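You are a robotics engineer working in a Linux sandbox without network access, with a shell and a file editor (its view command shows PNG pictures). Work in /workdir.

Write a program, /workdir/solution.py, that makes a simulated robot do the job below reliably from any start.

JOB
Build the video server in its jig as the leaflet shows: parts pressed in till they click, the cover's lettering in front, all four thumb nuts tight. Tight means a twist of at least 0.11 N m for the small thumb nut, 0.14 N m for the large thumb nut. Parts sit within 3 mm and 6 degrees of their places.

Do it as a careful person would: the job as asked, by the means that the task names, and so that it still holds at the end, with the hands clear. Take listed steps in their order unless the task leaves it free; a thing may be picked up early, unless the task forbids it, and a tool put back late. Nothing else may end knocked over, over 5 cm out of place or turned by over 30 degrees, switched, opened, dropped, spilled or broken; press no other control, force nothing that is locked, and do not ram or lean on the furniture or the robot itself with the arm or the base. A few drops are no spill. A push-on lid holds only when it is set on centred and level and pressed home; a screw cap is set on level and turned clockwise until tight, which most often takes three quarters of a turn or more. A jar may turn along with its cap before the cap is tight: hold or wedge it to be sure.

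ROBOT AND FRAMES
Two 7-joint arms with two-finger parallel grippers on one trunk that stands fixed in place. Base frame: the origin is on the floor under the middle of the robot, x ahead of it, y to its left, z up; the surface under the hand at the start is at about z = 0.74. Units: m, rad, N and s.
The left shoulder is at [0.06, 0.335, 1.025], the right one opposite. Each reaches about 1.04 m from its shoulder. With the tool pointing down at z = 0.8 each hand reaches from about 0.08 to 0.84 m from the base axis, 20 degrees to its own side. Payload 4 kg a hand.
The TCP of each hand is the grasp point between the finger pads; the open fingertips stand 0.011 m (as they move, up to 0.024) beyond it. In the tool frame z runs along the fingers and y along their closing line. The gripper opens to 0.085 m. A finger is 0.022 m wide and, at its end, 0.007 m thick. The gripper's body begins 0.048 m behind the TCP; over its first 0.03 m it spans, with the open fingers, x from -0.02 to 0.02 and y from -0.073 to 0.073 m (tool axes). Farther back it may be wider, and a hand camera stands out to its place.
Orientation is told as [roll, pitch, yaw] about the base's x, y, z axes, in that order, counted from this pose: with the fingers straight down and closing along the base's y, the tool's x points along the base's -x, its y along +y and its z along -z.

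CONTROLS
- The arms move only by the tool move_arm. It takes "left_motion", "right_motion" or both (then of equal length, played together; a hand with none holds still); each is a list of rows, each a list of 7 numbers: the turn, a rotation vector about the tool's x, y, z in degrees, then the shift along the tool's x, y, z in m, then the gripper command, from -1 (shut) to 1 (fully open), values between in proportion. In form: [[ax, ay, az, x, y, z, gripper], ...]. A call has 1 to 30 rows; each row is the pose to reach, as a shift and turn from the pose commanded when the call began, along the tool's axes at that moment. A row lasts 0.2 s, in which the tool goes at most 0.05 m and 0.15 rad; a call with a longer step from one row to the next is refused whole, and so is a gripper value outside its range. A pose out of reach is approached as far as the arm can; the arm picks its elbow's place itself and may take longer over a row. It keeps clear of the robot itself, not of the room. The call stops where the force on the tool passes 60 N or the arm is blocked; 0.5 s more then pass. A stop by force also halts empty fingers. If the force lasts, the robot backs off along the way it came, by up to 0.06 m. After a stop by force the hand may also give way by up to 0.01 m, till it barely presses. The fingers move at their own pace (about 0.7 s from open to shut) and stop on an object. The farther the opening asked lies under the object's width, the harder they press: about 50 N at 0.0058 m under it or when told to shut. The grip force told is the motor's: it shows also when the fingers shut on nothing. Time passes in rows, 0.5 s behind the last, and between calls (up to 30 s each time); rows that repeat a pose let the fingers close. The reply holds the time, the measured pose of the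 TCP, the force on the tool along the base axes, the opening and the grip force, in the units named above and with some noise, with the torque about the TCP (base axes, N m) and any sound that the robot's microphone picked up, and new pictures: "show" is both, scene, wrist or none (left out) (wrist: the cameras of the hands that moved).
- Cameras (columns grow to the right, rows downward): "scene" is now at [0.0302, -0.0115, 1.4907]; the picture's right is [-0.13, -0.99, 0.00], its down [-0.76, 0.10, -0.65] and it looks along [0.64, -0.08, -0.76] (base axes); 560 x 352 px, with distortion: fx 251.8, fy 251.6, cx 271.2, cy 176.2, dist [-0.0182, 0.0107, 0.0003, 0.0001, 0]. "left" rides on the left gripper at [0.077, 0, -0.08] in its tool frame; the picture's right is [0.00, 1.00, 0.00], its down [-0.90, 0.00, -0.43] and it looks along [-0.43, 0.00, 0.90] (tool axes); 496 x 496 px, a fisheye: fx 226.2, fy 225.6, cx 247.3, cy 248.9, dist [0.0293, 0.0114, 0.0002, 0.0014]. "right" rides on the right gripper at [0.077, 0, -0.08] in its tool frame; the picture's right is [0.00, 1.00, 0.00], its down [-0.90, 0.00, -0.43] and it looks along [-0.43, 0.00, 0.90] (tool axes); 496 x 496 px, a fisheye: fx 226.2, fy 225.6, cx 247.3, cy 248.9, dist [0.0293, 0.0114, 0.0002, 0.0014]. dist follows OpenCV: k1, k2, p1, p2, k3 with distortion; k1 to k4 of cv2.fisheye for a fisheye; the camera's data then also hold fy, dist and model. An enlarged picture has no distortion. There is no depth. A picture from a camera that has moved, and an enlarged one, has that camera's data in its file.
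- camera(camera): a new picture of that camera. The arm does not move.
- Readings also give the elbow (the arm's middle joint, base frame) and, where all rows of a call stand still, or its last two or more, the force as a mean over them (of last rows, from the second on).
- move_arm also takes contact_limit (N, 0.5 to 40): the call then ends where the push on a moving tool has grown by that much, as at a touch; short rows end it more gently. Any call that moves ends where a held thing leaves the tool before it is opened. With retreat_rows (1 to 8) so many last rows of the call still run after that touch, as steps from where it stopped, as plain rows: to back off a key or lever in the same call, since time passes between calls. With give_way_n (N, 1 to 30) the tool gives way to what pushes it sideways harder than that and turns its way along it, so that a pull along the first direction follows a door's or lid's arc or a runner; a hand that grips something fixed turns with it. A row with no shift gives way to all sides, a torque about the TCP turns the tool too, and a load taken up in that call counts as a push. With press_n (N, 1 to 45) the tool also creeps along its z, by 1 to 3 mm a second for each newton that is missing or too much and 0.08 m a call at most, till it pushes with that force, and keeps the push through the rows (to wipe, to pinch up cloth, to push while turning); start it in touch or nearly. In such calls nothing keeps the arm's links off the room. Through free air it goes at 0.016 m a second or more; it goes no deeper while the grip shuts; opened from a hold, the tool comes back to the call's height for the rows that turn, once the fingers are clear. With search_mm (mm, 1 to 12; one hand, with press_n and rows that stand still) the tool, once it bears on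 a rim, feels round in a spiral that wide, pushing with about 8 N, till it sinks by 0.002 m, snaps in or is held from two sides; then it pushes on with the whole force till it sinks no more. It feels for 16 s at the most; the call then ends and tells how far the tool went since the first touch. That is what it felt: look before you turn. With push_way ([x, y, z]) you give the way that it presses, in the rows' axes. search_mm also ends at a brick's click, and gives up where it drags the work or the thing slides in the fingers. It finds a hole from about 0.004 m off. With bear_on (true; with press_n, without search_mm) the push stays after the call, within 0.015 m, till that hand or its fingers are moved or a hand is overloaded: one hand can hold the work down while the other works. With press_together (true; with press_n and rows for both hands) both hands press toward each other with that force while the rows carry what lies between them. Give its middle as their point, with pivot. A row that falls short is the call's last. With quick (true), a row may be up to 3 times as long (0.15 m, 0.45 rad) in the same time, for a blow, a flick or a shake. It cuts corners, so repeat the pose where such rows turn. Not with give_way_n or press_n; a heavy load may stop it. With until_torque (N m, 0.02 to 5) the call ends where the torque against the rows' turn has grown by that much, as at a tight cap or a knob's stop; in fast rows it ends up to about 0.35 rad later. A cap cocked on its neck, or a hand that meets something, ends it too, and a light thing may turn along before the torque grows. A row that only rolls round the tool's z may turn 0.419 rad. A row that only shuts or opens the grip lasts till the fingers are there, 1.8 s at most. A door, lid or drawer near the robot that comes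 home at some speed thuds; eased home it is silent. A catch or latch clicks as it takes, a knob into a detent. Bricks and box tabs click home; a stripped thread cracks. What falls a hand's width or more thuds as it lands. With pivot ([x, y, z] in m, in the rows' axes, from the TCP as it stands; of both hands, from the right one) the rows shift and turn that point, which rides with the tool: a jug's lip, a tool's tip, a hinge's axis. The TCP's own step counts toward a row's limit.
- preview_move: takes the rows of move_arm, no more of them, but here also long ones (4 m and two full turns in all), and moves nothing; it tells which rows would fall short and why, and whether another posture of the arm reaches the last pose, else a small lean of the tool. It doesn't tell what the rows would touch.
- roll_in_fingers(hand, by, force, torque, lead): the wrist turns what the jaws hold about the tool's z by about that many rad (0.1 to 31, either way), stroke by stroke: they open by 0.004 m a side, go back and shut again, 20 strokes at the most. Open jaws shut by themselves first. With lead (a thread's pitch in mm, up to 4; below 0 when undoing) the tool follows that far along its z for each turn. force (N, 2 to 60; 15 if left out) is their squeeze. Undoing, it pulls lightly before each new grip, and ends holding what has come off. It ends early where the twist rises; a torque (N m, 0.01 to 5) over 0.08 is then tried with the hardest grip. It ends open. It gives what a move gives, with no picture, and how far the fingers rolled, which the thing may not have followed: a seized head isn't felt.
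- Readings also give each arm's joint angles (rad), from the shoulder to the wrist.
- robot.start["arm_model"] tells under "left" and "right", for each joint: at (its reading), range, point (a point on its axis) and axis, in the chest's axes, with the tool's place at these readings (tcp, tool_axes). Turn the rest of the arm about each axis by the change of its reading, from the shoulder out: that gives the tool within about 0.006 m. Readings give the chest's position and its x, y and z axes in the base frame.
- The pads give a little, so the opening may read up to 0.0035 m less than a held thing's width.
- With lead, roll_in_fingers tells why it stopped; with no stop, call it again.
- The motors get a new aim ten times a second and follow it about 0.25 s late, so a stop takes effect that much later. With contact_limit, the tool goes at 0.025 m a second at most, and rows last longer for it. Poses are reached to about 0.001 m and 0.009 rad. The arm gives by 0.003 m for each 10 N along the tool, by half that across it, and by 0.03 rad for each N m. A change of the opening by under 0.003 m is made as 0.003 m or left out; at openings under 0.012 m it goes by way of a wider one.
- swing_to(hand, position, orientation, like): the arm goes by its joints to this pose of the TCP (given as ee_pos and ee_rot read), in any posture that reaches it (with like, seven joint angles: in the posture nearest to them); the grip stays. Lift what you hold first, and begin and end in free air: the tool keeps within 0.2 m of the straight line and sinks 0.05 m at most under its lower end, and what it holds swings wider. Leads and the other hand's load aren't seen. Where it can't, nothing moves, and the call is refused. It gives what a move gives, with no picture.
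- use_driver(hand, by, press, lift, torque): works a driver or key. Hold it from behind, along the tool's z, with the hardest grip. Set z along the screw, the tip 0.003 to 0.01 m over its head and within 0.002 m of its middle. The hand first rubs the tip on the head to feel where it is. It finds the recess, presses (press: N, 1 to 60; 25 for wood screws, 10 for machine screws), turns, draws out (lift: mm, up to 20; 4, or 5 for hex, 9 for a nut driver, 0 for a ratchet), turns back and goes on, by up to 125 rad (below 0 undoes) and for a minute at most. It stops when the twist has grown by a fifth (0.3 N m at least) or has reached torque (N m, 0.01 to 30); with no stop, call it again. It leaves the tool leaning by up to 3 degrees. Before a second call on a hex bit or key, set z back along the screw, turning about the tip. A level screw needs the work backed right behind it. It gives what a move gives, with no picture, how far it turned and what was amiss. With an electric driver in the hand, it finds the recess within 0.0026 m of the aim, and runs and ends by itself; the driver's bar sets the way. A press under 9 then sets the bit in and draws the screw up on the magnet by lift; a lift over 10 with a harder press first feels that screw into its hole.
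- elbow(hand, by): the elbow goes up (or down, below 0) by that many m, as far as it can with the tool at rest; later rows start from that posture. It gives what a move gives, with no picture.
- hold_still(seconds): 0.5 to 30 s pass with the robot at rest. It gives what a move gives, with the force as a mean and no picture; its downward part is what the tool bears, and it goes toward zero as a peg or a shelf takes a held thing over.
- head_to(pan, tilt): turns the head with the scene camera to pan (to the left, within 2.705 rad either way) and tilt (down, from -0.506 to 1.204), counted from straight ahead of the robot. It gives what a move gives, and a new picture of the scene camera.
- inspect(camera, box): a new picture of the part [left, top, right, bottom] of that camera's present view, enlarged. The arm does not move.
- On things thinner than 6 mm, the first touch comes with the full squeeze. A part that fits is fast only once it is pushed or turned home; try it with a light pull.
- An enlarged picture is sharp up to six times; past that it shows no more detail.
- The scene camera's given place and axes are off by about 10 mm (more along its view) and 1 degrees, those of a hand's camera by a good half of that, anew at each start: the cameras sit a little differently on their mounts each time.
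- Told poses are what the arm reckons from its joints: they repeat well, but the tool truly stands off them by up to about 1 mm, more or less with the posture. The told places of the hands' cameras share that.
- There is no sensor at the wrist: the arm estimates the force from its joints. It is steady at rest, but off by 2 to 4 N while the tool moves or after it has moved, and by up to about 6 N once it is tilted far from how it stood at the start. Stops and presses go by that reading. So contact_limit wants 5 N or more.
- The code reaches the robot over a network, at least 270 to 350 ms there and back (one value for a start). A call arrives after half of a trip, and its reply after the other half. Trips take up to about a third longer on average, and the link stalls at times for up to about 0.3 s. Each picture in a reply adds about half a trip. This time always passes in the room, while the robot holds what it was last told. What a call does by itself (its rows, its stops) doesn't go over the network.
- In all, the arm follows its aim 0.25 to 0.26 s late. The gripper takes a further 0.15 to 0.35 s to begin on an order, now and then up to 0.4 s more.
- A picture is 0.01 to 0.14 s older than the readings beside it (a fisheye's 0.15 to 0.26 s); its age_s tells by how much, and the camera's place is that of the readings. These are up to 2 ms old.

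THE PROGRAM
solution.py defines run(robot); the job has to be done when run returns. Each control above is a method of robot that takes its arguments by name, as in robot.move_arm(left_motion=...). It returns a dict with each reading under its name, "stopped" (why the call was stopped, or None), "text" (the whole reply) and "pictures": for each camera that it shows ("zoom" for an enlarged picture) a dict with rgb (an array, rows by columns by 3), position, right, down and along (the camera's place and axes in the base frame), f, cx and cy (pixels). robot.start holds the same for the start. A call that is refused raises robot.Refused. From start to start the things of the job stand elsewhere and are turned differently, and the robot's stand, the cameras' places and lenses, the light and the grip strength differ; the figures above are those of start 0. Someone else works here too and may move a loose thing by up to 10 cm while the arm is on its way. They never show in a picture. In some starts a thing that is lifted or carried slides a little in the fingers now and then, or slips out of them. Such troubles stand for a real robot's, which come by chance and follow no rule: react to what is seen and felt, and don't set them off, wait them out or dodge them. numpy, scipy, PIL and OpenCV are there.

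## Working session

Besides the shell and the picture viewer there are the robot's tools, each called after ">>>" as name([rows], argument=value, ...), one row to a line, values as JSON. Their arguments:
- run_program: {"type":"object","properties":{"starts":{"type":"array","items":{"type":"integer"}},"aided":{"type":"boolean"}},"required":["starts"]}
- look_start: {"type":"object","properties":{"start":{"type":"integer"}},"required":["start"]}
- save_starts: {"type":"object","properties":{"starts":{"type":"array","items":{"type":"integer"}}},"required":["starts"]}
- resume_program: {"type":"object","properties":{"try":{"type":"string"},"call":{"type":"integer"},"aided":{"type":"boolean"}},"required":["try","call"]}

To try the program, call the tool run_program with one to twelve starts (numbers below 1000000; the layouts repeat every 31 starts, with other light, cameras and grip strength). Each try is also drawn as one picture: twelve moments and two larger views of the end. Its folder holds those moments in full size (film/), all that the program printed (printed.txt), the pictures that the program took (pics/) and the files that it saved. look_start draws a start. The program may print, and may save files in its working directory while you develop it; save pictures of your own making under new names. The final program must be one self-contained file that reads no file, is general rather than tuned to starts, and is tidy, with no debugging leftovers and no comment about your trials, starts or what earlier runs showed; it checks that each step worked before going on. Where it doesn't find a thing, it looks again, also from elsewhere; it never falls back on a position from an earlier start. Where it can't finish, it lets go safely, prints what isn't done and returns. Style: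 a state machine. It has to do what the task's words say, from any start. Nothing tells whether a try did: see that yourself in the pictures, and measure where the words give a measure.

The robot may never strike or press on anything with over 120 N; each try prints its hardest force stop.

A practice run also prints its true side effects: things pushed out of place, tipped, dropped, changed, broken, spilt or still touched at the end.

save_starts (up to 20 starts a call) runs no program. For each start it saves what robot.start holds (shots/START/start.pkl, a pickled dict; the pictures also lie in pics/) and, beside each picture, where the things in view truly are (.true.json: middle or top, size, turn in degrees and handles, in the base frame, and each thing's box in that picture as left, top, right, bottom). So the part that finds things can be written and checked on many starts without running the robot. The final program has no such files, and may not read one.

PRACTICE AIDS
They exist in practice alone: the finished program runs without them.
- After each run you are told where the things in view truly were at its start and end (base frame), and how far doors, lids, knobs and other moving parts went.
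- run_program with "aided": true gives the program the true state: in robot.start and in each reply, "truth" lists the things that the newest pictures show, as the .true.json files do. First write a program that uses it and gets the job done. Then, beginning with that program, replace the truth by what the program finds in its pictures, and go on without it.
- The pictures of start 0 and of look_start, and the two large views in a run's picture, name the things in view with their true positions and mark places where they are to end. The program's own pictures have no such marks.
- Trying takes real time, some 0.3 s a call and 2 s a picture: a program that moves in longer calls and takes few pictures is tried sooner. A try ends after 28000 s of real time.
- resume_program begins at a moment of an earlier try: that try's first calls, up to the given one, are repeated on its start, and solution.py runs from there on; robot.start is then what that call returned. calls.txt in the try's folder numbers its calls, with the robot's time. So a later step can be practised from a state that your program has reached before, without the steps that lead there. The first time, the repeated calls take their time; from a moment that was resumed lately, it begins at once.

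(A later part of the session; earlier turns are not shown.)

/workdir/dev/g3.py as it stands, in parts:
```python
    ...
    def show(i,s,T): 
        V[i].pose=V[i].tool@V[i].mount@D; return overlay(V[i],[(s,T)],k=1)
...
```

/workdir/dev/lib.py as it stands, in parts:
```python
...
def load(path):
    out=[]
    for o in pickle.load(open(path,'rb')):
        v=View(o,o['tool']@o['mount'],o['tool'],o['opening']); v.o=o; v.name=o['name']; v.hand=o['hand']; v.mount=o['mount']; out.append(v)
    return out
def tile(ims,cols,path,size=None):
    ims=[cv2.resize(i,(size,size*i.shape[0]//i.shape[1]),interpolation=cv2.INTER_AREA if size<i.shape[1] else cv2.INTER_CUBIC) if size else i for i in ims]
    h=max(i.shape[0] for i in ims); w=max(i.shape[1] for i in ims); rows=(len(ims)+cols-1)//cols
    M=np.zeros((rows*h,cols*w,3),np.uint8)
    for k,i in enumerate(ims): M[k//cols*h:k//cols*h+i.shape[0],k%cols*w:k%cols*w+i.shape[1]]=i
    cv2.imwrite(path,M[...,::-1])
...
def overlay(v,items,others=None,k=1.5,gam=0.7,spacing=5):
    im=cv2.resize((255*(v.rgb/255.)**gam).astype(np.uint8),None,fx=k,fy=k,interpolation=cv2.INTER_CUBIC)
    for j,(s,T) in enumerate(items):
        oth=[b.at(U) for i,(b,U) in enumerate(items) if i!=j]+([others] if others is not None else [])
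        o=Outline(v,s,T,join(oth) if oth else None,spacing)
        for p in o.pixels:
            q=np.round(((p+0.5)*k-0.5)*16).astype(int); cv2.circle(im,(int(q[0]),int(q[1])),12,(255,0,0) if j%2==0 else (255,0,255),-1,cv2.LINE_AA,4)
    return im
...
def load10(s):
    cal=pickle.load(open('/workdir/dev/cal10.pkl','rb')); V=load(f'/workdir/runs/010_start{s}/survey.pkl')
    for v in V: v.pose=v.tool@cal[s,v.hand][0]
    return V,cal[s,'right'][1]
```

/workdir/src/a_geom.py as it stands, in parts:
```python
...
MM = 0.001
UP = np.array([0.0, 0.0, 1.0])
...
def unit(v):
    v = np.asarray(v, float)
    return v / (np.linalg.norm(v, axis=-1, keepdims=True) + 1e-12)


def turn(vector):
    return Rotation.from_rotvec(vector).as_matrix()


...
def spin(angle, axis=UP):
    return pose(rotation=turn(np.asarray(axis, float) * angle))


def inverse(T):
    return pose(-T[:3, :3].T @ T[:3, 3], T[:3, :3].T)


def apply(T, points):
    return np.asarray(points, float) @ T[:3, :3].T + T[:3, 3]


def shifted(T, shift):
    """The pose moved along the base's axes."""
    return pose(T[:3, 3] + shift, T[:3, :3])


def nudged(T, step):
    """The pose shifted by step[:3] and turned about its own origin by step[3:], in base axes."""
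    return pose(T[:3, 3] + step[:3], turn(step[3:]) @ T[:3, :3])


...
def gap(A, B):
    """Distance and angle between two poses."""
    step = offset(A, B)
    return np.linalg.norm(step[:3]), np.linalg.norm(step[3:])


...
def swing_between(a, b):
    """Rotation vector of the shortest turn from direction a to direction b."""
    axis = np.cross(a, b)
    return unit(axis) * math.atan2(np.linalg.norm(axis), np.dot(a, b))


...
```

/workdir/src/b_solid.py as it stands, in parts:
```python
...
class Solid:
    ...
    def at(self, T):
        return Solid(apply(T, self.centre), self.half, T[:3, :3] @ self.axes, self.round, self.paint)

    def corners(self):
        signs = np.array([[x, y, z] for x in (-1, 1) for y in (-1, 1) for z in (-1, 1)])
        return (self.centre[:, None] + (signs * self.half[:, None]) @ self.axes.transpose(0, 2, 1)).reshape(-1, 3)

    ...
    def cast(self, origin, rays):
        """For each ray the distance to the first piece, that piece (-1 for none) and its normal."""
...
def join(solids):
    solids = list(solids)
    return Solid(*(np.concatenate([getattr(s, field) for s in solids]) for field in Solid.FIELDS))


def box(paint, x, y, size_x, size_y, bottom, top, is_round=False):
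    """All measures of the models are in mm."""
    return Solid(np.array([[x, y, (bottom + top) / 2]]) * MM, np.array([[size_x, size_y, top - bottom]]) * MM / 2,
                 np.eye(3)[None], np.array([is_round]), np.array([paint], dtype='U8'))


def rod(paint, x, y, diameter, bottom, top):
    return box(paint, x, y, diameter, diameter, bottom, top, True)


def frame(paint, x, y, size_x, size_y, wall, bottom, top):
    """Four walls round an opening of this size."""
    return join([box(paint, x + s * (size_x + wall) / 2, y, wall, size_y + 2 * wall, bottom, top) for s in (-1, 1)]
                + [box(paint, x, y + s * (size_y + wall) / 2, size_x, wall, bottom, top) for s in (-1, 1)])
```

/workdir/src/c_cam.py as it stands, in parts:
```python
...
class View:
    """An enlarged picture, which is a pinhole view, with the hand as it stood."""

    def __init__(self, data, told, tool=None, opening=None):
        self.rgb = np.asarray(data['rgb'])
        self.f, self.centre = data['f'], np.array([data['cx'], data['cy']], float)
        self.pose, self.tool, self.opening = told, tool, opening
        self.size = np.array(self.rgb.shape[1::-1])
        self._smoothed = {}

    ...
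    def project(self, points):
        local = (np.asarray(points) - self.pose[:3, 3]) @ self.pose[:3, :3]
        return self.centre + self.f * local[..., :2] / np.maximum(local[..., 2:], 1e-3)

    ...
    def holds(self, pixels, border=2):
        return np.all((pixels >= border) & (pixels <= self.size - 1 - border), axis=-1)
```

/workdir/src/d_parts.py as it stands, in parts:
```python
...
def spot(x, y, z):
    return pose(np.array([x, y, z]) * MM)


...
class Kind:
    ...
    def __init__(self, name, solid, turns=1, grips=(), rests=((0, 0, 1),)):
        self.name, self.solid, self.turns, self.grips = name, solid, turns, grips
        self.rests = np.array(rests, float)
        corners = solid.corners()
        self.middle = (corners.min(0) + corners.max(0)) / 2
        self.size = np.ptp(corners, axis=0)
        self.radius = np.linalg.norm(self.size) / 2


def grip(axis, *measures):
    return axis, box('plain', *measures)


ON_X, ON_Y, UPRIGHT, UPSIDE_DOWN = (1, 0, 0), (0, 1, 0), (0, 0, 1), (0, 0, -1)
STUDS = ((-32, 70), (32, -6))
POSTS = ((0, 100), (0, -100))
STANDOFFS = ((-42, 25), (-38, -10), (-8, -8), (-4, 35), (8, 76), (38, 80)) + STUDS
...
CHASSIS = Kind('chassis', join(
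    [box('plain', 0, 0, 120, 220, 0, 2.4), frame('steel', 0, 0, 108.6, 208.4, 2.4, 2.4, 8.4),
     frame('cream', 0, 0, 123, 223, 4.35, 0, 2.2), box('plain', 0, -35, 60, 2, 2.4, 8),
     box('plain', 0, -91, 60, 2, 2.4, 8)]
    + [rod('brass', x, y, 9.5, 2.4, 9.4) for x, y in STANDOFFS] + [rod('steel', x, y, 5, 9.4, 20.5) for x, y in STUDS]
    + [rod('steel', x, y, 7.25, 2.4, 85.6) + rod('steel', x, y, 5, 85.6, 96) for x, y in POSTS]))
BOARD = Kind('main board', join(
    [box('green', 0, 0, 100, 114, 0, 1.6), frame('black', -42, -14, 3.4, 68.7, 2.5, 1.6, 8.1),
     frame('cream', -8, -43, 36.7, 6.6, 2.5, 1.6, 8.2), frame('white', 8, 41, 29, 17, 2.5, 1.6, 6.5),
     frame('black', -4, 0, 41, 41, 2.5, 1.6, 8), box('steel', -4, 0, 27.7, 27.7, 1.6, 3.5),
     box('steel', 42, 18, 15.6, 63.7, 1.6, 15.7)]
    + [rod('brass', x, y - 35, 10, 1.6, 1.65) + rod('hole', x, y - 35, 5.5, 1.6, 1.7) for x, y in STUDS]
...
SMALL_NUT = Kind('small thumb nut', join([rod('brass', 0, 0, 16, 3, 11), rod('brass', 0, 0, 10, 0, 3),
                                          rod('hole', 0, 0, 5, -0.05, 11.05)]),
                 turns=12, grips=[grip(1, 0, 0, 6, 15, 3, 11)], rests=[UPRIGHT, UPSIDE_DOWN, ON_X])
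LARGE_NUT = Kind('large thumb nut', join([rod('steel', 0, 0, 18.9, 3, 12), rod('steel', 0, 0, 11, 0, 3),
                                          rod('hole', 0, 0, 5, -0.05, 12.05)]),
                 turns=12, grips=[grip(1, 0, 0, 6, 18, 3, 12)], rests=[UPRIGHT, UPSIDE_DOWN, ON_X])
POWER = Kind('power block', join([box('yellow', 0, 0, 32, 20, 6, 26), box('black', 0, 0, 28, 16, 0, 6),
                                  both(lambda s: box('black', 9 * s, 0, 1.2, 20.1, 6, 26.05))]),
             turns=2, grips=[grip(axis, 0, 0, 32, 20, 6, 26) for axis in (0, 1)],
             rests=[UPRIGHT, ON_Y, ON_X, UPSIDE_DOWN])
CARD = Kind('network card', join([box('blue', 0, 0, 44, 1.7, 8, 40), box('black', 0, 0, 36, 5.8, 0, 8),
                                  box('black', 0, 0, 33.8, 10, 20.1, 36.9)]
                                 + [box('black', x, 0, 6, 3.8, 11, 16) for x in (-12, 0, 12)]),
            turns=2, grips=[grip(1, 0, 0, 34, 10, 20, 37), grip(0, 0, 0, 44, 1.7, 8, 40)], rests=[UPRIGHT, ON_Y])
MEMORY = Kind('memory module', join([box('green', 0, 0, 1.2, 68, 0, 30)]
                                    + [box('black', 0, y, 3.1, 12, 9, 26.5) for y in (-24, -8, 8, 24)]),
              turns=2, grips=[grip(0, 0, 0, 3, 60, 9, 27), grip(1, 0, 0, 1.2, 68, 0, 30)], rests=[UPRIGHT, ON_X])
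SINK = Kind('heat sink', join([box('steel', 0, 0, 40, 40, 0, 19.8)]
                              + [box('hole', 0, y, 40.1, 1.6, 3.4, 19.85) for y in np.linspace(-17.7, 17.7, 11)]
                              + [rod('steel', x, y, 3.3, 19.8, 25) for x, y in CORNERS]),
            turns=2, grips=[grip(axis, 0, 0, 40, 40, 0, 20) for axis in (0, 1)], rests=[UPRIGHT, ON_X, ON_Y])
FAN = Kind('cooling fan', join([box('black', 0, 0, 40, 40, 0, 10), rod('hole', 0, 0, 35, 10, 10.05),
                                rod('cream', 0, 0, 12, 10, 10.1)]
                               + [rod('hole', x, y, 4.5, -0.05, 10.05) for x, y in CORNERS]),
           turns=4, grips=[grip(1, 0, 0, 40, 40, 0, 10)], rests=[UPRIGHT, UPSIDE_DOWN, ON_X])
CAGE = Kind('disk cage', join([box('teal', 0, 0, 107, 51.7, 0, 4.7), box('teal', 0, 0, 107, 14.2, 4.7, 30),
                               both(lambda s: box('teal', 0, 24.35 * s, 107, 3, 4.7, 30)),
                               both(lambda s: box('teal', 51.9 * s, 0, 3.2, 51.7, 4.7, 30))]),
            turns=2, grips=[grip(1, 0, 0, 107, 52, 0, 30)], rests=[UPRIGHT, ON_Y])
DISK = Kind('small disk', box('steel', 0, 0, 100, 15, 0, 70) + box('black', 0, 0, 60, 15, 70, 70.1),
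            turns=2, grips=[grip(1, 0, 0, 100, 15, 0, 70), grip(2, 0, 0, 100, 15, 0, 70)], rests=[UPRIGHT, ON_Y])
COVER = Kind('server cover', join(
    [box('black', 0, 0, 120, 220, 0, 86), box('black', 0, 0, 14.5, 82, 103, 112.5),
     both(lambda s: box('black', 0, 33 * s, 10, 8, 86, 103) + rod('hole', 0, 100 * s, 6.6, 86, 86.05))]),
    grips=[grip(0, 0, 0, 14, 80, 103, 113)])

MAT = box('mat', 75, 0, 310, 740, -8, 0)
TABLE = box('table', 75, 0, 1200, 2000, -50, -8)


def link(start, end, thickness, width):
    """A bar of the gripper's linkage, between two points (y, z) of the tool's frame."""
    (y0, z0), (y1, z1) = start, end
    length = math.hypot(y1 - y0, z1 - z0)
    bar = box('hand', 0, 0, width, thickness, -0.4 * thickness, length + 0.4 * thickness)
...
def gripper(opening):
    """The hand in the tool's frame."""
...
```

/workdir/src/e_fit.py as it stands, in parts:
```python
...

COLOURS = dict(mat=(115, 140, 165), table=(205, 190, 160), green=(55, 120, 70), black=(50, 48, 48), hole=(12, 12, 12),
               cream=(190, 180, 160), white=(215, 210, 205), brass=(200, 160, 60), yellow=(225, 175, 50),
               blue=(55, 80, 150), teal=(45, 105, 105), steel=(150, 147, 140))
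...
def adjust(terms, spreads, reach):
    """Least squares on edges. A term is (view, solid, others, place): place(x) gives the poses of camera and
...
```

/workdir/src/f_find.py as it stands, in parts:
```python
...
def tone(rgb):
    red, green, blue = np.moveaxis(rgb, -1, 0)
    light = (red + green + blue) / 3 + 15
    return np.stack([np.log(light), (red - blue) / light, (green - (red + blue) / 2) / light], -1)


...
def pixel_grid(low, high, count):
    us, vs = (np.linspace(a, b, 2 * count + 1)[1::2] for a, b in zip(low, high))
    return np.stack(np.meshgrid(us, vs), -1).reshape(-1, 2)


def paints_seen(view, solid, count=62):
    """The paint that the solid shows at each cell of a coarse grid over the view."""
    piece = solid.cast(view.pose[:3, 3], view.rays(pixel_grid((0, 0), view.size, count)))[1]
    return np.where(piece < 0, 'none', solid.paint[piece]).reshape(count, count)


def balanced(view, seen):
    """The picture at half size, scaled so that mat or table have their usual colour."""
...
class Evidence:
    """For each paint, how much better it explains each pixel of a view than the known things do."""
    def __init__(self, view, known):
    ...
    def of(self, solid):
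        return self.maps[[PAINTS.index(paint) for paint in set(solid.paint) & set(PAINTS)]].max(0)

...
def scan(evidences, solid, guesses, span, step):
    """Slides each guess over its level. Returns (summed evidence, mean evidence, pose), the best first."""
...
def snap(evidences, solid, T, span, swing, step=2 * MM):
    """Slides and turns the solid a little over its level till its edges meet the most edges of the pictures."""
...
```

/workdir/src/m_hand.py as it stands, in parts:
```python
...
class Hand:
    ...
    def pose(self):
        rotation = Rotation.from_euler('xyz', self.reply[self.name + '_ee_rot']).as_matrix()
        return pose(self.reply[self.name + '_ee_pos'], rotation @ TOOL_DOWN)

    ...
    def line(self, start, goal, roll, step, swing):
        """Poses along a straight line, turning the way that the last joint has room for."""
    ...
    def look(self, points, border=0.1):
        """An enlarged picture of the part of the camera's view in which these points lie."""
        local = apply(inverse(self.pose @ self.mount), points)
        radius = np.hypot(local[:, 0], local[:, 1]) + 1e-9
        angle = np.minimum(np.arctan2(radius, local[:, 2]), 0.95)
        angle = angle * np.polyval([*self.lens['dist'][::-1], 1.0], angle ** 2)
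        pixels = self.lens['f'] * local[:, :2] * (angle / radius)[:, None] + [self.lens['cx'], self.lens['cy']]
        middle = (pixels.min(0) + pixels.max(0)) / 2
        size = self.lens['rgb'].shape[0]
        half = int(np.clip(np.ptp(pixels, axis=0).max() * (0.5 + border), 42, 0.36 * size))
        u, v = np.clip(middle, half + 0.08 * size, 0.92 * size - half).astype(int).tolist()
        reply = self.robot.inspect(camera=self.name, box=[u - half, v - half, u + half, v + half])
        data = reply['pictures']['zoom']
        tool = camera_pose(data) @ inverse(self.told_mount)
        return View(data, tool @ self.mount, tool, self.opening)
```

View /workdir/v/a.png

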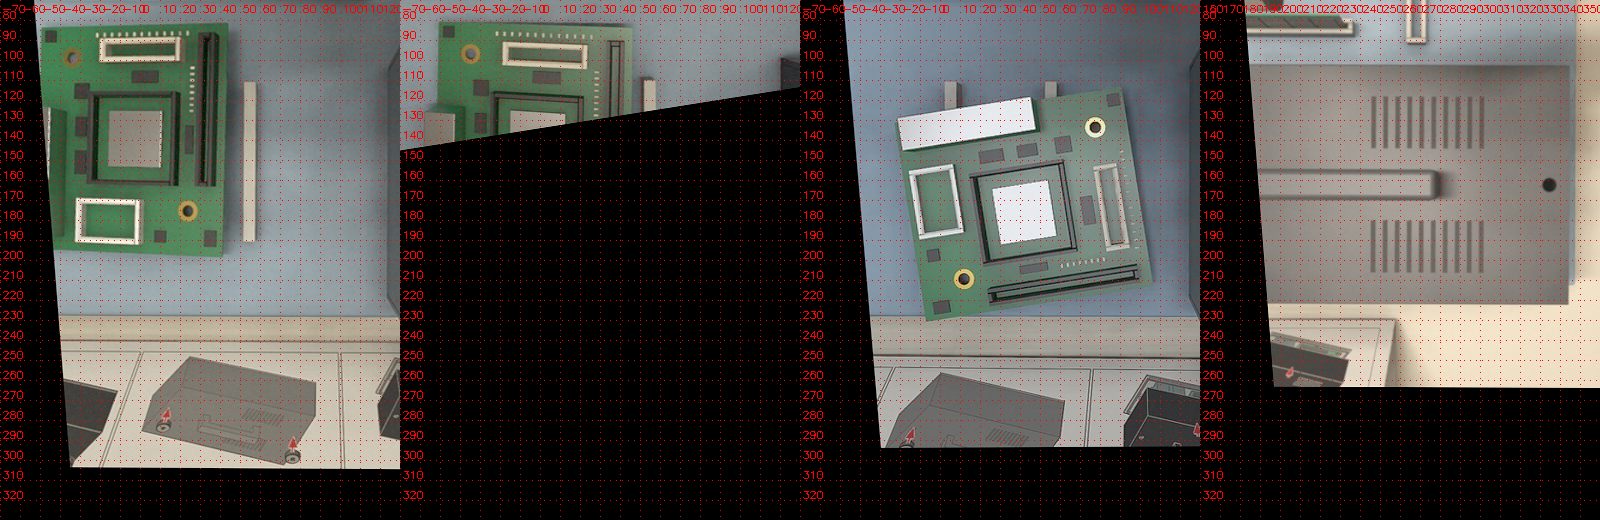

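```bash
cd /workdir; python3 - <<'E'
s=open('src/a_geom.py').read()
s=s.replace("    return unit(axis) * math.atan2(np.linalg.norm(axis), np.dot(a, b))","    return unit(axis + [1e-9, 0, 0]) * math.atan2(np.linalg.norm(axis), np.dot(a, b))")
s=s.replace("return v / (np.linalg.norm(v, axis=-1, keepdims=True) + 1e-12)","return v / (np.linalg.norm(v, axis=-1, keepdims=True) + 1e-20)")
open('src/a_geom.py','w').write(s)
s=open('src/d_parts.py').read()
s=s.replace('''rod('hole', 0, 100 * s, 6.6, 86, 86.05))]),''','''rod('hole', 0, 100 * s, 6.6, 86, 86.05))]
    + [box('hole', x, y, 26, 2.2, 86, 86.05) for x in (-31, 31) for y in range(11, 66, 6)]),''')
s=s.replace('''TABLE = box('table', 75, 0, 1200, 2000, -50, -8)
''','''TABLE = box('table', 75, 0, 1200, 2000, -50, -8)
LEAFLET = box('print', 0, 0, 10, 520, 0, 335).at(spot(245, 0, -10) @ spin(0.62, ON_Y))
HOLDERS = join([frame('cream', 55, 180, 5, 71, 2.4, 0, 9), frame('cream', 43.5, 260, 37.3, 6.6, 3, 0, 7)]
               + [frame('cream', 155, y, 103.4, 18.6, 2.4, 0, 7) for y in (-260, -320)]
               + [box('cream', 150, y, 80, 6, 0, 10) for y in (5, 55)])
FIXTURES = join([TABLE, MAT, LEAFLET, HOLDERS, CHASSIS.solid])
''')
open('src/d_parts.py','w').write(s)
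E
cat >> src/f_find.py <<'E'


def fit(views, kind, T, others, reach, spreads=(0.005, 0.005, 0.005, 0.15, 0.15, 0.1)):
    """The part's pose that fits the views best, near T, and the share of its edges that they show."""
    middle = pose(kind.middle)

    def placed(x):
        return nudged(T @ middle, x[:6]) @ inverse(middle)

    def term(index, view):
        return (view, kind.solid, others + view.hand,
                lambda x: (shifted(view.told, x[6 + 3 * index:9 + 3 * index]), placed(x)))

    x, share = adjust([term(*pair) for pair in enumerate(views)], [*spreads] + [0.3 * MM] * 3 * len(views), reach)
    return placed(x), share


def level_under(known, place, radius=0.0):
    """The height of the highest known surface round this place."""
    eye = np.array([place[0], place[1], 3.0])
    ground = np.c_[pixel_grid(eye[:2] - radius, eye[:2] + radius, 15), np.full(225, place[2])]
    rays = unit(ground - eye)
    return np.max(eye[2] + rays[:, 2] * known.cast(eye, rays)[0])


def laid(kind, up, yaw, place):
    """The pose of a part that lies on this place with one of its own directions up."""
    rotation = turn(UP * yaw) @ turn(swing_between(up, UP))
    middle, lowest = rotation @ kind.middle, (kind.solid.corners() @ rotation[2]).min()
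    return pose(place - np.array([middle[0], middle[1], lowest]), rotation)


def seeds(evidences, kind, count):
    """Places where the pictures show the most of the part's colours that nothing known explains."""
    peaks = []
    for evidence in evidences:
        view, eye = evidence.view, evidence.view.pose[:3, 3]
        reach = evidence.known.cast(eye, view.pose[None, :3, 2])[0][0]
        width = max(1.5, 0.2 * kind.radius * view.f / reach)
        blurred = cv2.GaussianBlur(np.maximum(evidence.of(kind.solid[:1]), 0), (0, 0), width)
        tops = (blurred == cv2.dilate(blurred, np.ones((int(3 * width) | 1,) * 2, np.uint8))) & (blurred > 0.04)
        for v, u in zip(*np.nonzero(tops)):
            ray = view.rays([[2 * u + 0.5, 2 * v + 0.5]])
            depth = evidence.known.cast(eye, ray)[0][0]
            if depth < 1:
                peaks.append((blurred[v, u], eye + ray[0] * (depth + 0.5 * kind.size[2] / ray[0, 2])))
    places = []
    for _, place in sorted(peaks, key=lambda peak: -peak[0]):
        if all(np.linalg.norm((place - other)[:2]) > 0.7 * kind.radius for other in places):
            places.append(place)
    return places[:count]


def detect(evidences, kind, known, places):
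    """Fits of the part at these places, as (merit, pose), the best first."""
    rough = []
    for place in places:
        near = [e for e in evidences if e.view.holds(e.view.project(place), -0.3 * kind.radius * e.view.f / 0.3)]
        near = sorted(near, key=lambda e: np.linalg.norm(e.view.project(place) - e.view.size / 2))[:3]
        ground = np.r_[place[:2], level_under(known, place, 0.3 * kind.size[:2].min())]
        step = np.clip(8 * MM / kind.radius, 0.1, 0.35)
        guesses = [laid(kind, up, yaw, ground) for up in kind.rests
                   for yaw in np.arange(0, 2 * math.pi / (kind.turns if up[2] else 1), step)]
        chosen = []
        for total, _, T in scan(near, kind.solid, guesses, 0.6 * kind.radius, 0.1 * kind.radius):
            if len(chosen) < 4 and all(kind.apart(T, other)[1] > 0.6 for other in chosen):
                chosen.append(T)
                rough.append((total, near, T))
    results = []
    for _, near, T in sorted(rough, key=lambda entry: -entry[0])[:8]:
        T = snap(near, kind.solid, T, max(4 * MM, 0.12 * kind.radius), 0.15)
        T, share = fit([e.view for e in near], kind, T, known, 4 * MM)
        results.append((share, scan(near, kind.solid, [T], 0, MM)[0][1], T))
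    return sorted(results, key=lambda result: -result[0] - result[1])
E
python3 - <<'E'
s=open('/workdir/src/d_parts.py').read()
s=s.replace('''        self.radius = np.linalg.norm(self.size) / 2
''','''        self.radius = np.linalg.norm(self.size) / 2

    def alike(self, T):
        """The poses that count the same as T."""
        return [T @ spin(2 * math.pi * k / self.turns) for k in range(self.turns)]

    def apart(self, A, B):
        """Distance and angle between two poses of the part."""
        return min((gap(T @ pose(self.middle), B @ pose(self.middle)) for T in self.alike(A)), key=lambda g: g[1])
''')
open('/workdir/src/d_parts.py','w').write(s)
s=open('/workdir/src/c_cam.py').read()
s=s.replace("def __init__(self, data, told, tool=None, opening=None):","def __init__(self, data, told, tool=None, hand=None):").replace("self.pose, self.tool, self.opening = told, tool, opening","self.pose, self.told, self.tool, self.hand = told, told, tool, hand")
open('/workdir/src/c_cam.py','w').write(s)
s=open('/workdir/src/m_hand.py').read()
s=s.replace("return View(data, tool @ self.mount, tool, self.opening)","return View(data, tool @ self.mount, tool, gripper(self.opening).at(tool))")
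open('/workdir/src/m_hand.py','w').write(s)
s=open('/workdir/dev/lib.py').read()
s=s.replace("v=View(o,o['tool']@o['mount'],o['tool'],o['opening']); v.o=o; v.name=o['name']; v.hand=o['hand'];","v=View(o,o['tool']@o['mount'],o['tool'],gripper(o['opening']).at(o['tool'])); v.o=o; v.name=o['name']; v.side=o['hand']; v.opening=o['opening'];")
s=s.replace("v.pose=v.tool@cal[s,v.hand][0]","v.pose=v.told=v.tool@cal[s,v.side][0]")
open('/workdir/dev/lib.py','w').write(s)
E
cat > dev/d1.py <<'E'
from lib import *
ORDER=[COVER,BOARD,CAGE,DISK,DISK,POWER,CARD,FAN,SINK,MEMORY,SMALL_NUT,SMALL_NUT,LARGE_NUT,LARGE_NUT]
starts=[int(a) for a in sys.argv[1:]] or (0,1,3,4,5,8,10,12,16,18)
found={}; ims=[]
for s in starts:
    V,C=load10(s); S=[v for v in V if v.name=='survey']; truth=V[-1].o['truth']
    known=FIXTURES.at(C); t0=time.time(); line=[]; found[s]=[]
    for kind in ORDER:
        t1=time.time()
        E=[Evidence(v,known+v.hand) for v in S]
        P=seeds(E,kind,4)
        R=detect(E,kind,known,P)
        def err(T): return min(np.linalg.norm(apply(T,kind.middle)-t['centre']) for t in truth if t['name']==kind.name)*1000
        if not R: print(s,kind.name,'NONE'); continue
        sh,co,T=R[0]
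        false=[(a,b) for a,b,U in R if err(U)>6]
        tr=min((t for t in truth if t['name']==kind.name),key=lambda t:np.linalg.norm(apply(T,kind.middle)-t['centre']))
        tilt=np.degrees(np.arccos(T[2,2]))
        bad=err(T)>3.5 or min(abs(tilt-tr['tilt']),abs(180-tilt-tr['tilt']))>5
        line.append(f"{kind.name.split()[-1][:5]} {sh:.2f}/{co:.2f}"+(f"({false[0][0]:.2f}/{false[0][1]:.2f})" if false else '')+(f" !!{err(T):.0f}mm {tilt:.0f}/{tr['tilt']}" if bad else ''))
        if bad:
            v=min(S,key=lambda v:np.linalg.norm(v.project(np.array(tr['centre']))-248)); ims.append(overlay(v,[(kind.solid,T)],k=1))
        else: found[s].append((kind.name,T))
        known=known+kind.solid.at(T)
    print(s,round(time.time()-t0),'s',' | '.join(line),flush=True)
pickle.dump(found,open('dev/found10.pkl','wb'))
if ims: tile(ims[:12],4,'v/a.png',400)
E
python3 dev/d1.py 0 4 12
```

```text
0 memory module NONE
0 28 s cover 0.31/-0.04(0.31/-0.04) !!70mm 2/0 | board 0.76/0.00(0.35/-0.17) | cage 0.72/-0.01(0.53/-0.03) | disk 0.41/0.56(0.41/0.56) !!118mm 94/0 | disk 0.65/0.19(0.65/0.19) !!516mm 97/0 | block 0.62/-0.01(0.62/-0.01) !!7mm 11/65 | card 0.80/0.42(0.31/-0.19) | fan 0.78/0.50(0.28/0.19) | sink 0.23/0.28(0.23/0.28) !!305mm 90/0 | nut 0.45/-0.00(0.45/-0.00) !!267mm 85/0 | nut 0.00/0.23(0.00/0.23) !!257mm 90/0 | nut 0.19/0.49(0.19/0.49) !!178mm 10/0 | nut 0.29/0.30(0.29/0.30) !!127mm 2/0
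4 26 s cover 0.33/-0.01(0.33/-0.01) !!714mm 7/0 | board 0.75/-0.10(0.29/-0.18) | cage 0.71/0.01(0.49/-0.04) | disk 0.44/0.55(0.44/0.55) !!91mm 89/0 | disk 0.34/0.62(0.34/0.62) !!682mm 95/0 | block 0.88/0.11(0.26/-0.14) | card 0.67/0.12(0.18/-0.25) | fan 0.85/0.34(0.37/0.12) | sink 0.10/0.52(0.10/0.52) !!311mm 96/0 | modul 0.69/-0.37(0.69/-0.37) !!164mm 2/0 | nut 0.18/0.34(0.18/0.34) !!491mm 96/0 | nut 0.00/0.48(0.00/0.48) !!485mm 90/0 | nut 0.15/0.30(0.15/0.30) !!311mm 85/0 | nut 0.23/0.52(0.23/0.52) !!457mm 104/0
12 27 s cover 0.29/-0.04(0.29/-0.04) !!70mm 1/0 | board 0.78/0.02(0.32/-0.13) | cage 0.72/0.02(0.50/-0.00) | disk 0.55/0.49(0.55/0.49) !!115mm 92/0 | disk 0.35/0.53(0.35/0.53) !!683mm 93/0 | block 0.83/-0.05(0.33/-0.11) | card 0.67/0.51(0.16/-0.23) | fan 0.82/0.56(0.35/-0.08) | sink 0.41/0.18(0.41/0.18) !!395mm 94/0 | modul 0.38/-0.37(0.38/-0.37) !!217mm 3/0 | nut 0.15/0.42(0.15/0.42) !!272mm 91/0 | nut 0.09/0.41(0.09/0.41) !!272mm 81/0 | nut 0.36/0.46(0.36/0.46) !!398mm 82/0 | nut 0.15/0.52(0.15/0.52) !!178mm 4/0
```

```bash
cd /workdir; cat > dev/d2.py <<'E'
from lib import *
KINDS={k.name:k for k in (COVER,BOARD,CAGE,DISK,POWER,CARD,FAN,SINK,MEMORY,SMALL_NUT,LARGE_NUT)}
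def true_pose(t,flip=0):
    """candidates"""
    k=KINDS[t['name']]; yaw=np.radians(t['yaw'])
    if t['tilt']<30: Rs=[turn(UP*(yaw+np.pi/2))]
    else:
        Rs=[turn(UP*(yaw+a))@turn([0,np.radians(tl),0])@turn(UP*np.pi/2) for a in (0,np.pi) for tl in {t['tilt'],180-t['tilt']}]
    return [pose(np.array(t['centre'])-R@k.middle,R) for R in Rs]
if __name__=='__main__':
  GT={}
  for s in (0,1,3,4,5,8,10,12,16,18):
    V,C=load10(s); S=[v for v in V if v.name=='survey']; known=FIXTURES.at(C); GT[s]=[]; line=[]
    for t in V[-1].o['truth']:
        if t['name'] not in KINDS: continue
        k=KINDS[t['name']]; c=np.array(t['centre'])
        near=sorted([v for v in S if v.holds(v.project(c),-40)],key=lambda v:np.linalg.norm(v.project(c)-248))[:3]
        T,sh=max((fit(near,k,T,known,0.004 if t['tilt'] else 0.002) for T in true_pose(t)),key=lambda r:r[1])
        GT[s].append((k.name,T)); line.append(f"{k.name.split()[-1][:5]} {sh:.2f} {np.linalg.norm(apply(T,k.middle)-c)*1000:.1f} {np.degrees(np.arccos(T[2,2]))-t['tilt']:.0f}")
    print(s,' | '.join(line))
  pickle.dump(GT,open('dev/gt10.pkl','wb'))
E
python3 dev/d2.py
cat > dev/d3.py <<'E'
from d2 import *
import collections
GT=pickle.load(open('dev/gt10.pkl','rb')); D=collections.defaultdict(list); raw=collections.defaultdict(list)
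for s in GT:
    V,C=load10(s); W=FIXTURES.at(C)+join([KINDS[n].solid.at(T) for n,T in GT[s]])
    for v in V[1:]:
        sc=W+v.hand
        seen=paints_seen(v,sc,248); co=cv2.resize(v.rgb,(248,248),interpolation=cv2.INTER_AREA)
        if (seen=='mat').sum()>2000 and (seen=='table').sum()>2000: raw['ratio'].append(np.median(co[seen=='table'],0)/np.median(co[seen=='mat'],0))
        tn=tone(balanced(v,paints_seen(v,sc)))
        for p in set(seen.ravel()):
            m=cv2.erode(np.uint8(seen==p),np.ones((2,2) if p in('cream','white','hole') else (3,3),np.uint8))>0
            a=tn[m]
            if len(a): D[p].append(a[np.random.permutation(len(a))[:150]])
print(np.mean(raw['ratio'],0)*COLOURS['mat'],np.std(raw['ratio'],0))
D={p:np.concatenate(a) for p,a in D.items()}; pickle.dump(D,open('dev/tones.pkl','wb'))
ims=[]
for p in PAINTS+['plain']:
    im=np.full((330,330,3),255,np.uint8); im2=im.copy(); a=D[p]
    for L,r,g in a[np.random.permutation(len(a))[:4000]]:
        u=int(np.clip((r+1.1)*120,0,329)); im[int(np.clip((6.3-L)*100,0,329)),u]=(0,0,0); im2[int(np.clip((0.75-g)*330,0,329)),u]=(0,0,200)
    im=np.minimum(im,im2); im[::4,132]=(255,0,0); im[247,::4]=(255,0,0); im[130,::4]=(0,160,0); cv2.putText(im,p,(3,14),0,0.5,(255,0,0),1); ims.append(im)
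tile(ims,5,'v/a.png')
E
python3 dev/d3.py
```

```text
0 board 0.75 1.4 1 | cover 0.87 0.4 1 | nut 0.92 7.9 12 | nut 0.78 1.7 17 | sink 0.61 4.2 3 | modul 0.56 1.0 2 | card 0.23 1.1 3 | block 0.87 1.2 -0 | fan 0.78 1.6 1 | cage 0.73 1.8 0 | disk 0.76 1.7 0 | disk 0.75 2.8 4 | nut 0.88 3.0 7 | nut 0.85 2.2 3
1 board 0.79 0.6 0 | cover 0.84 0.6 2 | nut 0.00 9.8 5 | nut 0.90 1.2 6 | sink 0.59 4.1 8 | modul 0.57 1.0 2 | card 0.82 0.9 -1 | block 0.20 9.2 -0 | fan 0.74 0.8 1 | cage 0.68 2.0 1 | disk 0.88 2.6 3 | disk 0.67 1.3 4 | nut 0.94 1.2 1 | nut 0.88 0.9 4
3 board 0.77 1.0 0 | cover 0.86 0.5 1 | nut 0.80 7.0 9 | nut 0.87 1.9 10 | sink 0.64 4.3 6 | modul 0.60 1.0 2 | card 0.74 1.9 -3 | block 0.25 4.1 -3 | fan 0.77 0.6 5 | cage 0.71 1.1 0 | disk 0.91 2.5 3 | disk 0.64 0.8 1 | nut 0.85 1.7 8 | nut 0.87 0.5 3
4 board 0.75 0.5 0 | cover 0.86 0.4 1 | nut 0.70 6.4 11 | nut 0.85 2.3 8 | sink 0.59 2.8 6 | modul 0.58 0.8 1 | card 0.68 1.1 -2 | block 0.88 0.7 3 | fan 0.86 0.9 0 | cage 0.70 1.2 0 | disk 0.89 1.6 2 | disk 0.67 2.9 5 | nut 0.88 2.6 5 | nut 0.88 1.1 3
5 board 0.77 0.3 0 | cover 0.86 0.8 1 | nut 0.92 5.1 5 | nut 0.91 0.9 6 | sink 0.62 2.4 2 | modul 0.58 0.9 2 | card 0.73 0.7 -2 | block 0.84 1.2 0 | fan 0.81 1.1 1 | cage 0.64 0.5 1 | disk 0.84 1.4 1 | disk 0.75 1.9 4 | nut 0.95 1.3 1 | nut 0.89 0.8 7
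8 board 0.79 1.6 1 | cover 0.86 1.9 0 | nut 0.83 1.8 8 | nut 0.90 1.4 5 | sink 0.68 3.6 16 | modul 0.56 2.6 1 | card 0.57 0.9 -3 | block 0.86 1.7 1 | fan 0.78 4.0 -1 | cage 0.69 3.1 1 | disk 0.63 5.0 6 | disk 0.66 2.3 1 | nut 0.89 4.5 5 | nut 0.90 2.5 3
10 board 0.81 0.2 0 | cover 0.86 0.5 1 | nut 0.93 8.1 11 | nut 0.86 1.4 5 | sink 0.61 1.6 2 | modul 0.62 1.1 1 | card 0.78 0.7 -3 | block 0.89 0.6 1 | fan 0.84 2.4 -1 | cage 0.70 1.8 0 | disk 0.91 1.6 0 | disk 0.77 1.8 3 | nut 0.97 2.9 2 | nut 0.93 1.6 3
12 board 0.79 0.4 -0 | cover 0.85 1.0 1 | nut 0.92 7.1 8 | nut 0.90 2.1 7 | sink 0.68 6.9 22 | modul 0.53 2.3 2 | card 0.67 1.1 -2 | block 0.29 3.6 26 | fan 0.82 0.9 1 | cage 0.69 2.1 1 | disk 0.88 2.6 2 | disk 0.74 1.2 4 | nut 0.89 3.9 7 | nut 0.84 0.7 7
16 board 0.78 0.4 0 | cover 0.88 0.9 0 | nut 0.81 8.1 13 | nut 0.85 0.9 9 | sink 0.59 2.4 5 | modul 0.55 2.1 2 | card 0.73 1.8 -4 | block 0.86 2.0 0 | fan 0.84 0.8 1 | cage 0.73 1.5 0 | disk 0.79 0.4 0 | disk 0.69 0.6 1 | nut 0.94 3.3 9 | nut 0.92 1.2 3
18 board 0.74 0.6 0 | cover 0.88 0.3 1 | nut 0.91 6.4 12 | nut 0.88 2.3 6 | sink 0.56 1.4 3 | modul 0.59 1.1 1 | card 0.72 0.8 -1 | block 0.82 0.6 2 | fan 0.77 1.2 4 | cage 0.57 3.5 3 | disk 0.90 2.5 3 | disk 0.73 2.5 4 | nut 0.93 1.6 0 | nut 0.84 0.9 6
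[171.4592 170.6176 158.6453] [0.1565 0.1325 0.1159]
```

View /workdir/v/a.png

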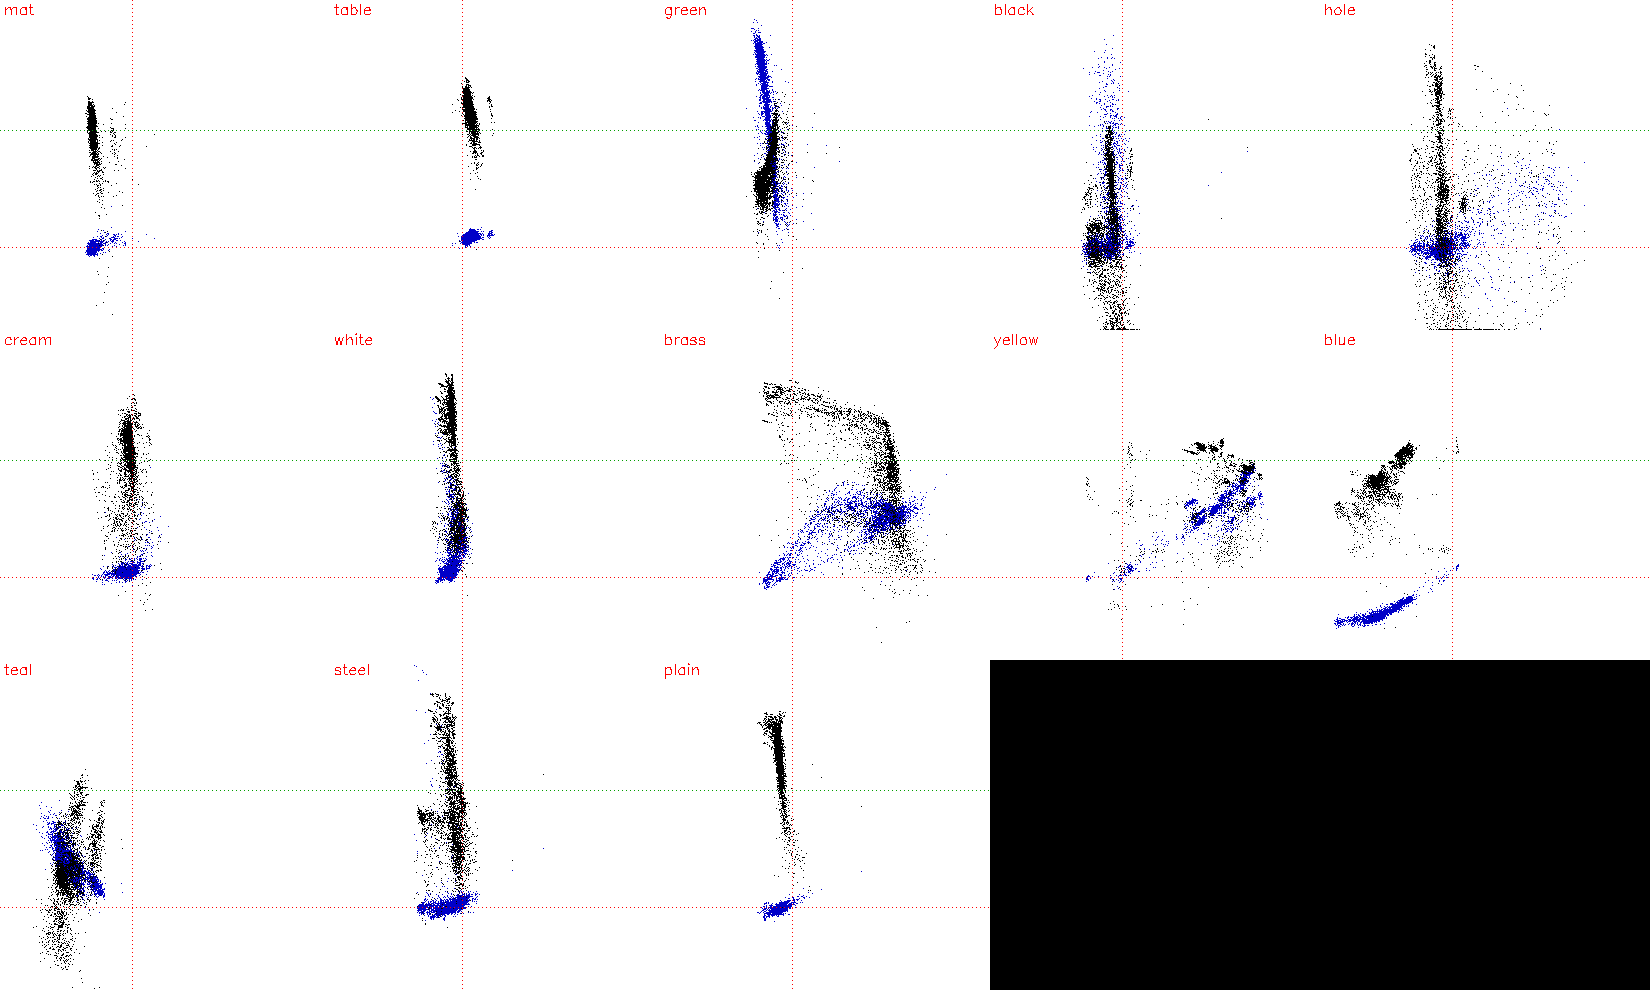

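```bash
cd /workdir; sed -i "s/mat=(115, 140, 165), table=(205, 190, 160)/mat=(124, 142, 155), table=(185, 173, 149)/" src/e_fit.py
python3 - <<'E'
s=open('/workdir/dev/d2.py').read()
s=s.replace("fit(near,k,T,known,0.004 if t['tilt'] else 0.002)","fit(near,k,T,known,0.004 if t['tilt'] else 0.002,*([(.003,.003,.001,.01,.01,.05)] if t['tilt']%90==0 else []))")
s=s.replace("GT[s].append((k.name,T));","GT[s].append((k.name,T)) if sh>0.4 else 0;")
open('/workdir/dev/d2.py','w').write(s)
E
python3 dev/d2.py | cut -c1-260; python3 dev/d3.py
cat > dev/d4.py <<'E'
from lib import *
D=pickle.load(open('dev/tones.pkl','rb')); D['steel']=np.r_[D['steel'],D['plain'][:len(D['steel'])//3]]
K=dict(mat=1,table=1,green=2,black=2,hole=1,cream=1,white=1,brass=3,yellow=2,blue=2,teal=2,steel=2)
rng=np.random.default_rng(0); floor=np.array([0.15,0.045,0.02])
for p,k in K.items():
    a=D[p].astype(float); best=None
    for rep in range(6):
        mu=a[rng.integers(len(a),size=k)]; sd=np.tile(a.std(0),(k,1)); w=np.ones(k)/k
        for it in range(40):
            l=np.exp(-0.5*(((a[:,None]-mu)/sd)**2).sum(2))/sd.prod(1)*w/15.7; tot=l.sum(1)+0.05*0.3
            r=l/tot[:,None]; n=r.sum(0)+1e-9; w=n/n.sum(); mu=r.T@a/n[:,None]; sd=np.sqrt(np.einsum('nk,nkd->kd',r,(a[:,None]-mu)**2)/n[:,None]+1e-5)
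        if best is None or np.log(tot).sum()>best[0]: best=(np.log(tot).sum(),mu,sd,w,r.sum()/len(a))
    _,mu,sd,w,inl=best; sd=np.sqrt((1.15*sd)**2+floor**2)
    print(f"    {p}=["+', '.join('('+', '.join(f'{x:.2f}' for x in (*m,*s))+')' for m,s in zip(mu,sd))+'],  #',w.round(2),round(inl,2))
E
python3 dev/d4.py
```

```text
0 board 0.75 1.4 0 | cover 0.87 0.2 1 | nut 0.79 0.8 0 | nut 0.76 0.8 0 | sink 0.59 2.2 0 | modul 0.56 0.5 1 | card 0.23 1.2 2 | block 0.87 1.2 -0 | fan 0.77 1.6 0 | cage 0.73 1.7 0 | disk 0.76 1.5 0 | disk 0.68 1.5 0 | nut 0.94 1.6 0 | nut 0.85 1.7 0
1 board 0.79 0.6 0 | cover 0.84 1.4 1 | nut 0.80 0.8 0 | nut 0.73 0.8 0 | sink 0.56 1.1 0 | modul 0.59 0.6 1 | card 0.82 0.9 -1 | block 0.19 0.3 -0 | fan 0.74 0.8 0 | cage 0.68 1.6 0 | disk 0.87 1.0 0 | disk 0.57 0.8 0 | nut 0.94 0.7 0 | nut 0.88 0.7 0
3 board 0.77 1.0 0 | cover 0.86 0.6 1 | nut 0.77 1.1 0 | nut 0.69 0.8 0 | sink 0.61 1.2 0 | modul 0.59 0.6 1 | card 0.73 1.0 -0 | block 0.25 4.1 -3 | fan 0.77 0.8 0 | cage 0.71 1.0 0 | disk 0.91 1.0 0 | disk 0.59 0.9 0 | nut 0.80 0.9 0 | nut 0.86 0.6 0
4 board 0.74 0.5 0 | cover 0.86 0.5 1 | nut 0.67 0.6 0 | nut 0.70 0.5 0 | sink 0.57 1.3 0 | modul 0.58 0.8 1 | card 0.69 0.6 -0 | block 0.87 0.5 0 | fan 0.86 0.8 0 | cage 0.71 0.9 0 | disk 0.90 1.1 0 | disk 0.64 0.9 0 | nut 0.84 1.4 0 | nut 0.86 1.1 0
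5 board 0.76 0.3 0 | cover 0.86 1.0 1 | nut 0.81 0.6 0 | nut 0.73 0.3 0 | sink 0.62 1.4 0 | modul 0.56 0.7 1 | card 0.73 0.8 -0 | block 0.83 0.9 0 | fan 0.81 0.8 0 | cage 0.62 0.4 1 | disk 0.84 1.1 1 | disk 0.69 1.2 0 | nut 0.95 0.4 0 | nut 0.89 0.3 0
8 board 0.79 1.5 0 | cover 0.86 1.9 0 | nut 0.75 1.2 0 | nut 0.77 1.2 0 | sink 0.50 0.6 0 | modul 0.55 2.1 1 | card 0.57 0.9 -0 | block 0.87 1.6 0 | fan 0.78 4.0 -1 | cage 0.67 2.5 0 | disk 0.60 1.9 0 | disk 0.65 2.5 0 | nut 0.96 2.3 0 | nut 0.88 2.2 0
10 board 0.80 0.2 0 | cover 0.85 0.7 1 | nut 0.79 0.7 0 | nut 0.72 0.3 0 | sink 0.61 0.9 0 | modul 0.62 1.1 1 | card 0.77 0.7 -1 | block 0.89 0.4 0 | fan 0.84 2.3 -1 | cage 0.71 1.5 0 | disk 0.92 1.3 0 | disk 0.72 1.1 0 | nut 0.96 0.7 0 | nut 0.92 1.1 0
12 board 0.79 0.4 -0 | cover 0.85 1.2 1 | nut 0.79 0.9 0 | nut 0.73 0.6 0 | sink 0.51 1.0 0 | modul 0.55 1.8 1 | card 0.67 0.7 -0 | block 0.29 3.7 26 | fan 0.81 0.9 0 | cage 0.70 1.6 0 | disk 0.89 1.2 0 | disk 0.66 1.2 0 | nut 0.94 0.6 0 | nut 0.81 0.6 0
16 board 0.78 0.4 0 | cover 0.88 0.9 0 | nut 0.69 0.5 0 | nut 0.67 0.4 0 | sink 0.59 0.6 0 | modul 0.55 1.2 1 | card 0.71 1.0 -0 | block 0.86 2.0 0 | fan 0.87 0.7 0 | cage 0.73 1.3 0 | disk 0.79 0.4 0 | disk 0.64 0.4 0 | nut 0.96 0.9 0 | nut 0.90 0.9 0
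18 board 0.74 0.6 0 | cover 0.88 0.4 0 | nut 0.77 0.7 0 | nut 0.69 0.5 0 | sink 0.56 1.3 0 | modul 0.58 1.0 1 | card 0.73 0.8 -0 | block 0.88 0.6 0 | fan 0.74 1.2 1 | cage 0.53 1.1 0 | disk 0.90 1.2 0 | disk 0.67 1.4 0 | nut 0.93 1.0 0 | nut 0.83 1.2 0
[184.7473 172.9489 148.9416] [0.1555 0.1316 0.1149]
    mat=[(5.02, -0.21, 0.02, 0.21, 0.05, 0.02)],  # [1.] 0.96
    table=[(5.19, 0.19, 0.03, 0.21, 0.05, 0.02)],  # [1.] 0.99
    green=[(4.72, -0.06, 0.30, 0.30, 0.07, 0.13), (4.43, -0.17, 0.56, 0.19, 0.06, 0.07)],  # [0.46 0.54] 0.98
    black=[(3.73, -0.06, 0.11, 0.47, 0.11, 0.16), (4.51, 0.03, 0.00, 0.34, 0.05, 0.03)],  # [0.6 0.4] 0.98
    hole=[(4.30, 0.01, 0.00, 0.82, 0.10, 0.03)],  # [1.] 0.88
    cream=[(5.09, 0.10, 0.02, 0.35, 0.06, 0.02)],  # [1.] 0.93
    white=[(5.10, 0.05, 0.06, 0.62, 0.07, 0.08)],  # [1.] 0.96
    brass=[(5.63, 0.03, 0.03, 0.20, 0.11, 0.04), (5.46, 0.55, 0.19, 0.19, 0.22, 0.04), (4.70, 0.90, 0.16, 0.48, 0.12, 0.03)],  # [0.14 0.18 0.68] 0.94
    yellow=[(4.68, 1.00, 0.23, 0.37, 0.17, 0.06), (5.14, 0.79, 0.18, 0.15, 0.10, 0.03)],  # [0.48 0.52] 0.98
    blue=[(4.71, -0.52, -0.09, 0.23, 0.14, 0.02), (5.06, -0.27, -0.05, 0.16, 0.06, 0.02)],  # [0.71 0.29] 0.99
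    teal=[(4.40, -0.30, 0.11, 0.40, 0.11, 0.04), (4.06, -0.49, 0.19, 0.38, 0.07, 0.05)],  # [0.39 0.61] 0.98
    steel=[(4.62, 0.03, 0.02, 0.33, 0.12, 0.02), (5.42, 0.01, 0.00, 0.31, 0.06, 0.02)],  # [0.52 0.48] 0.97
```

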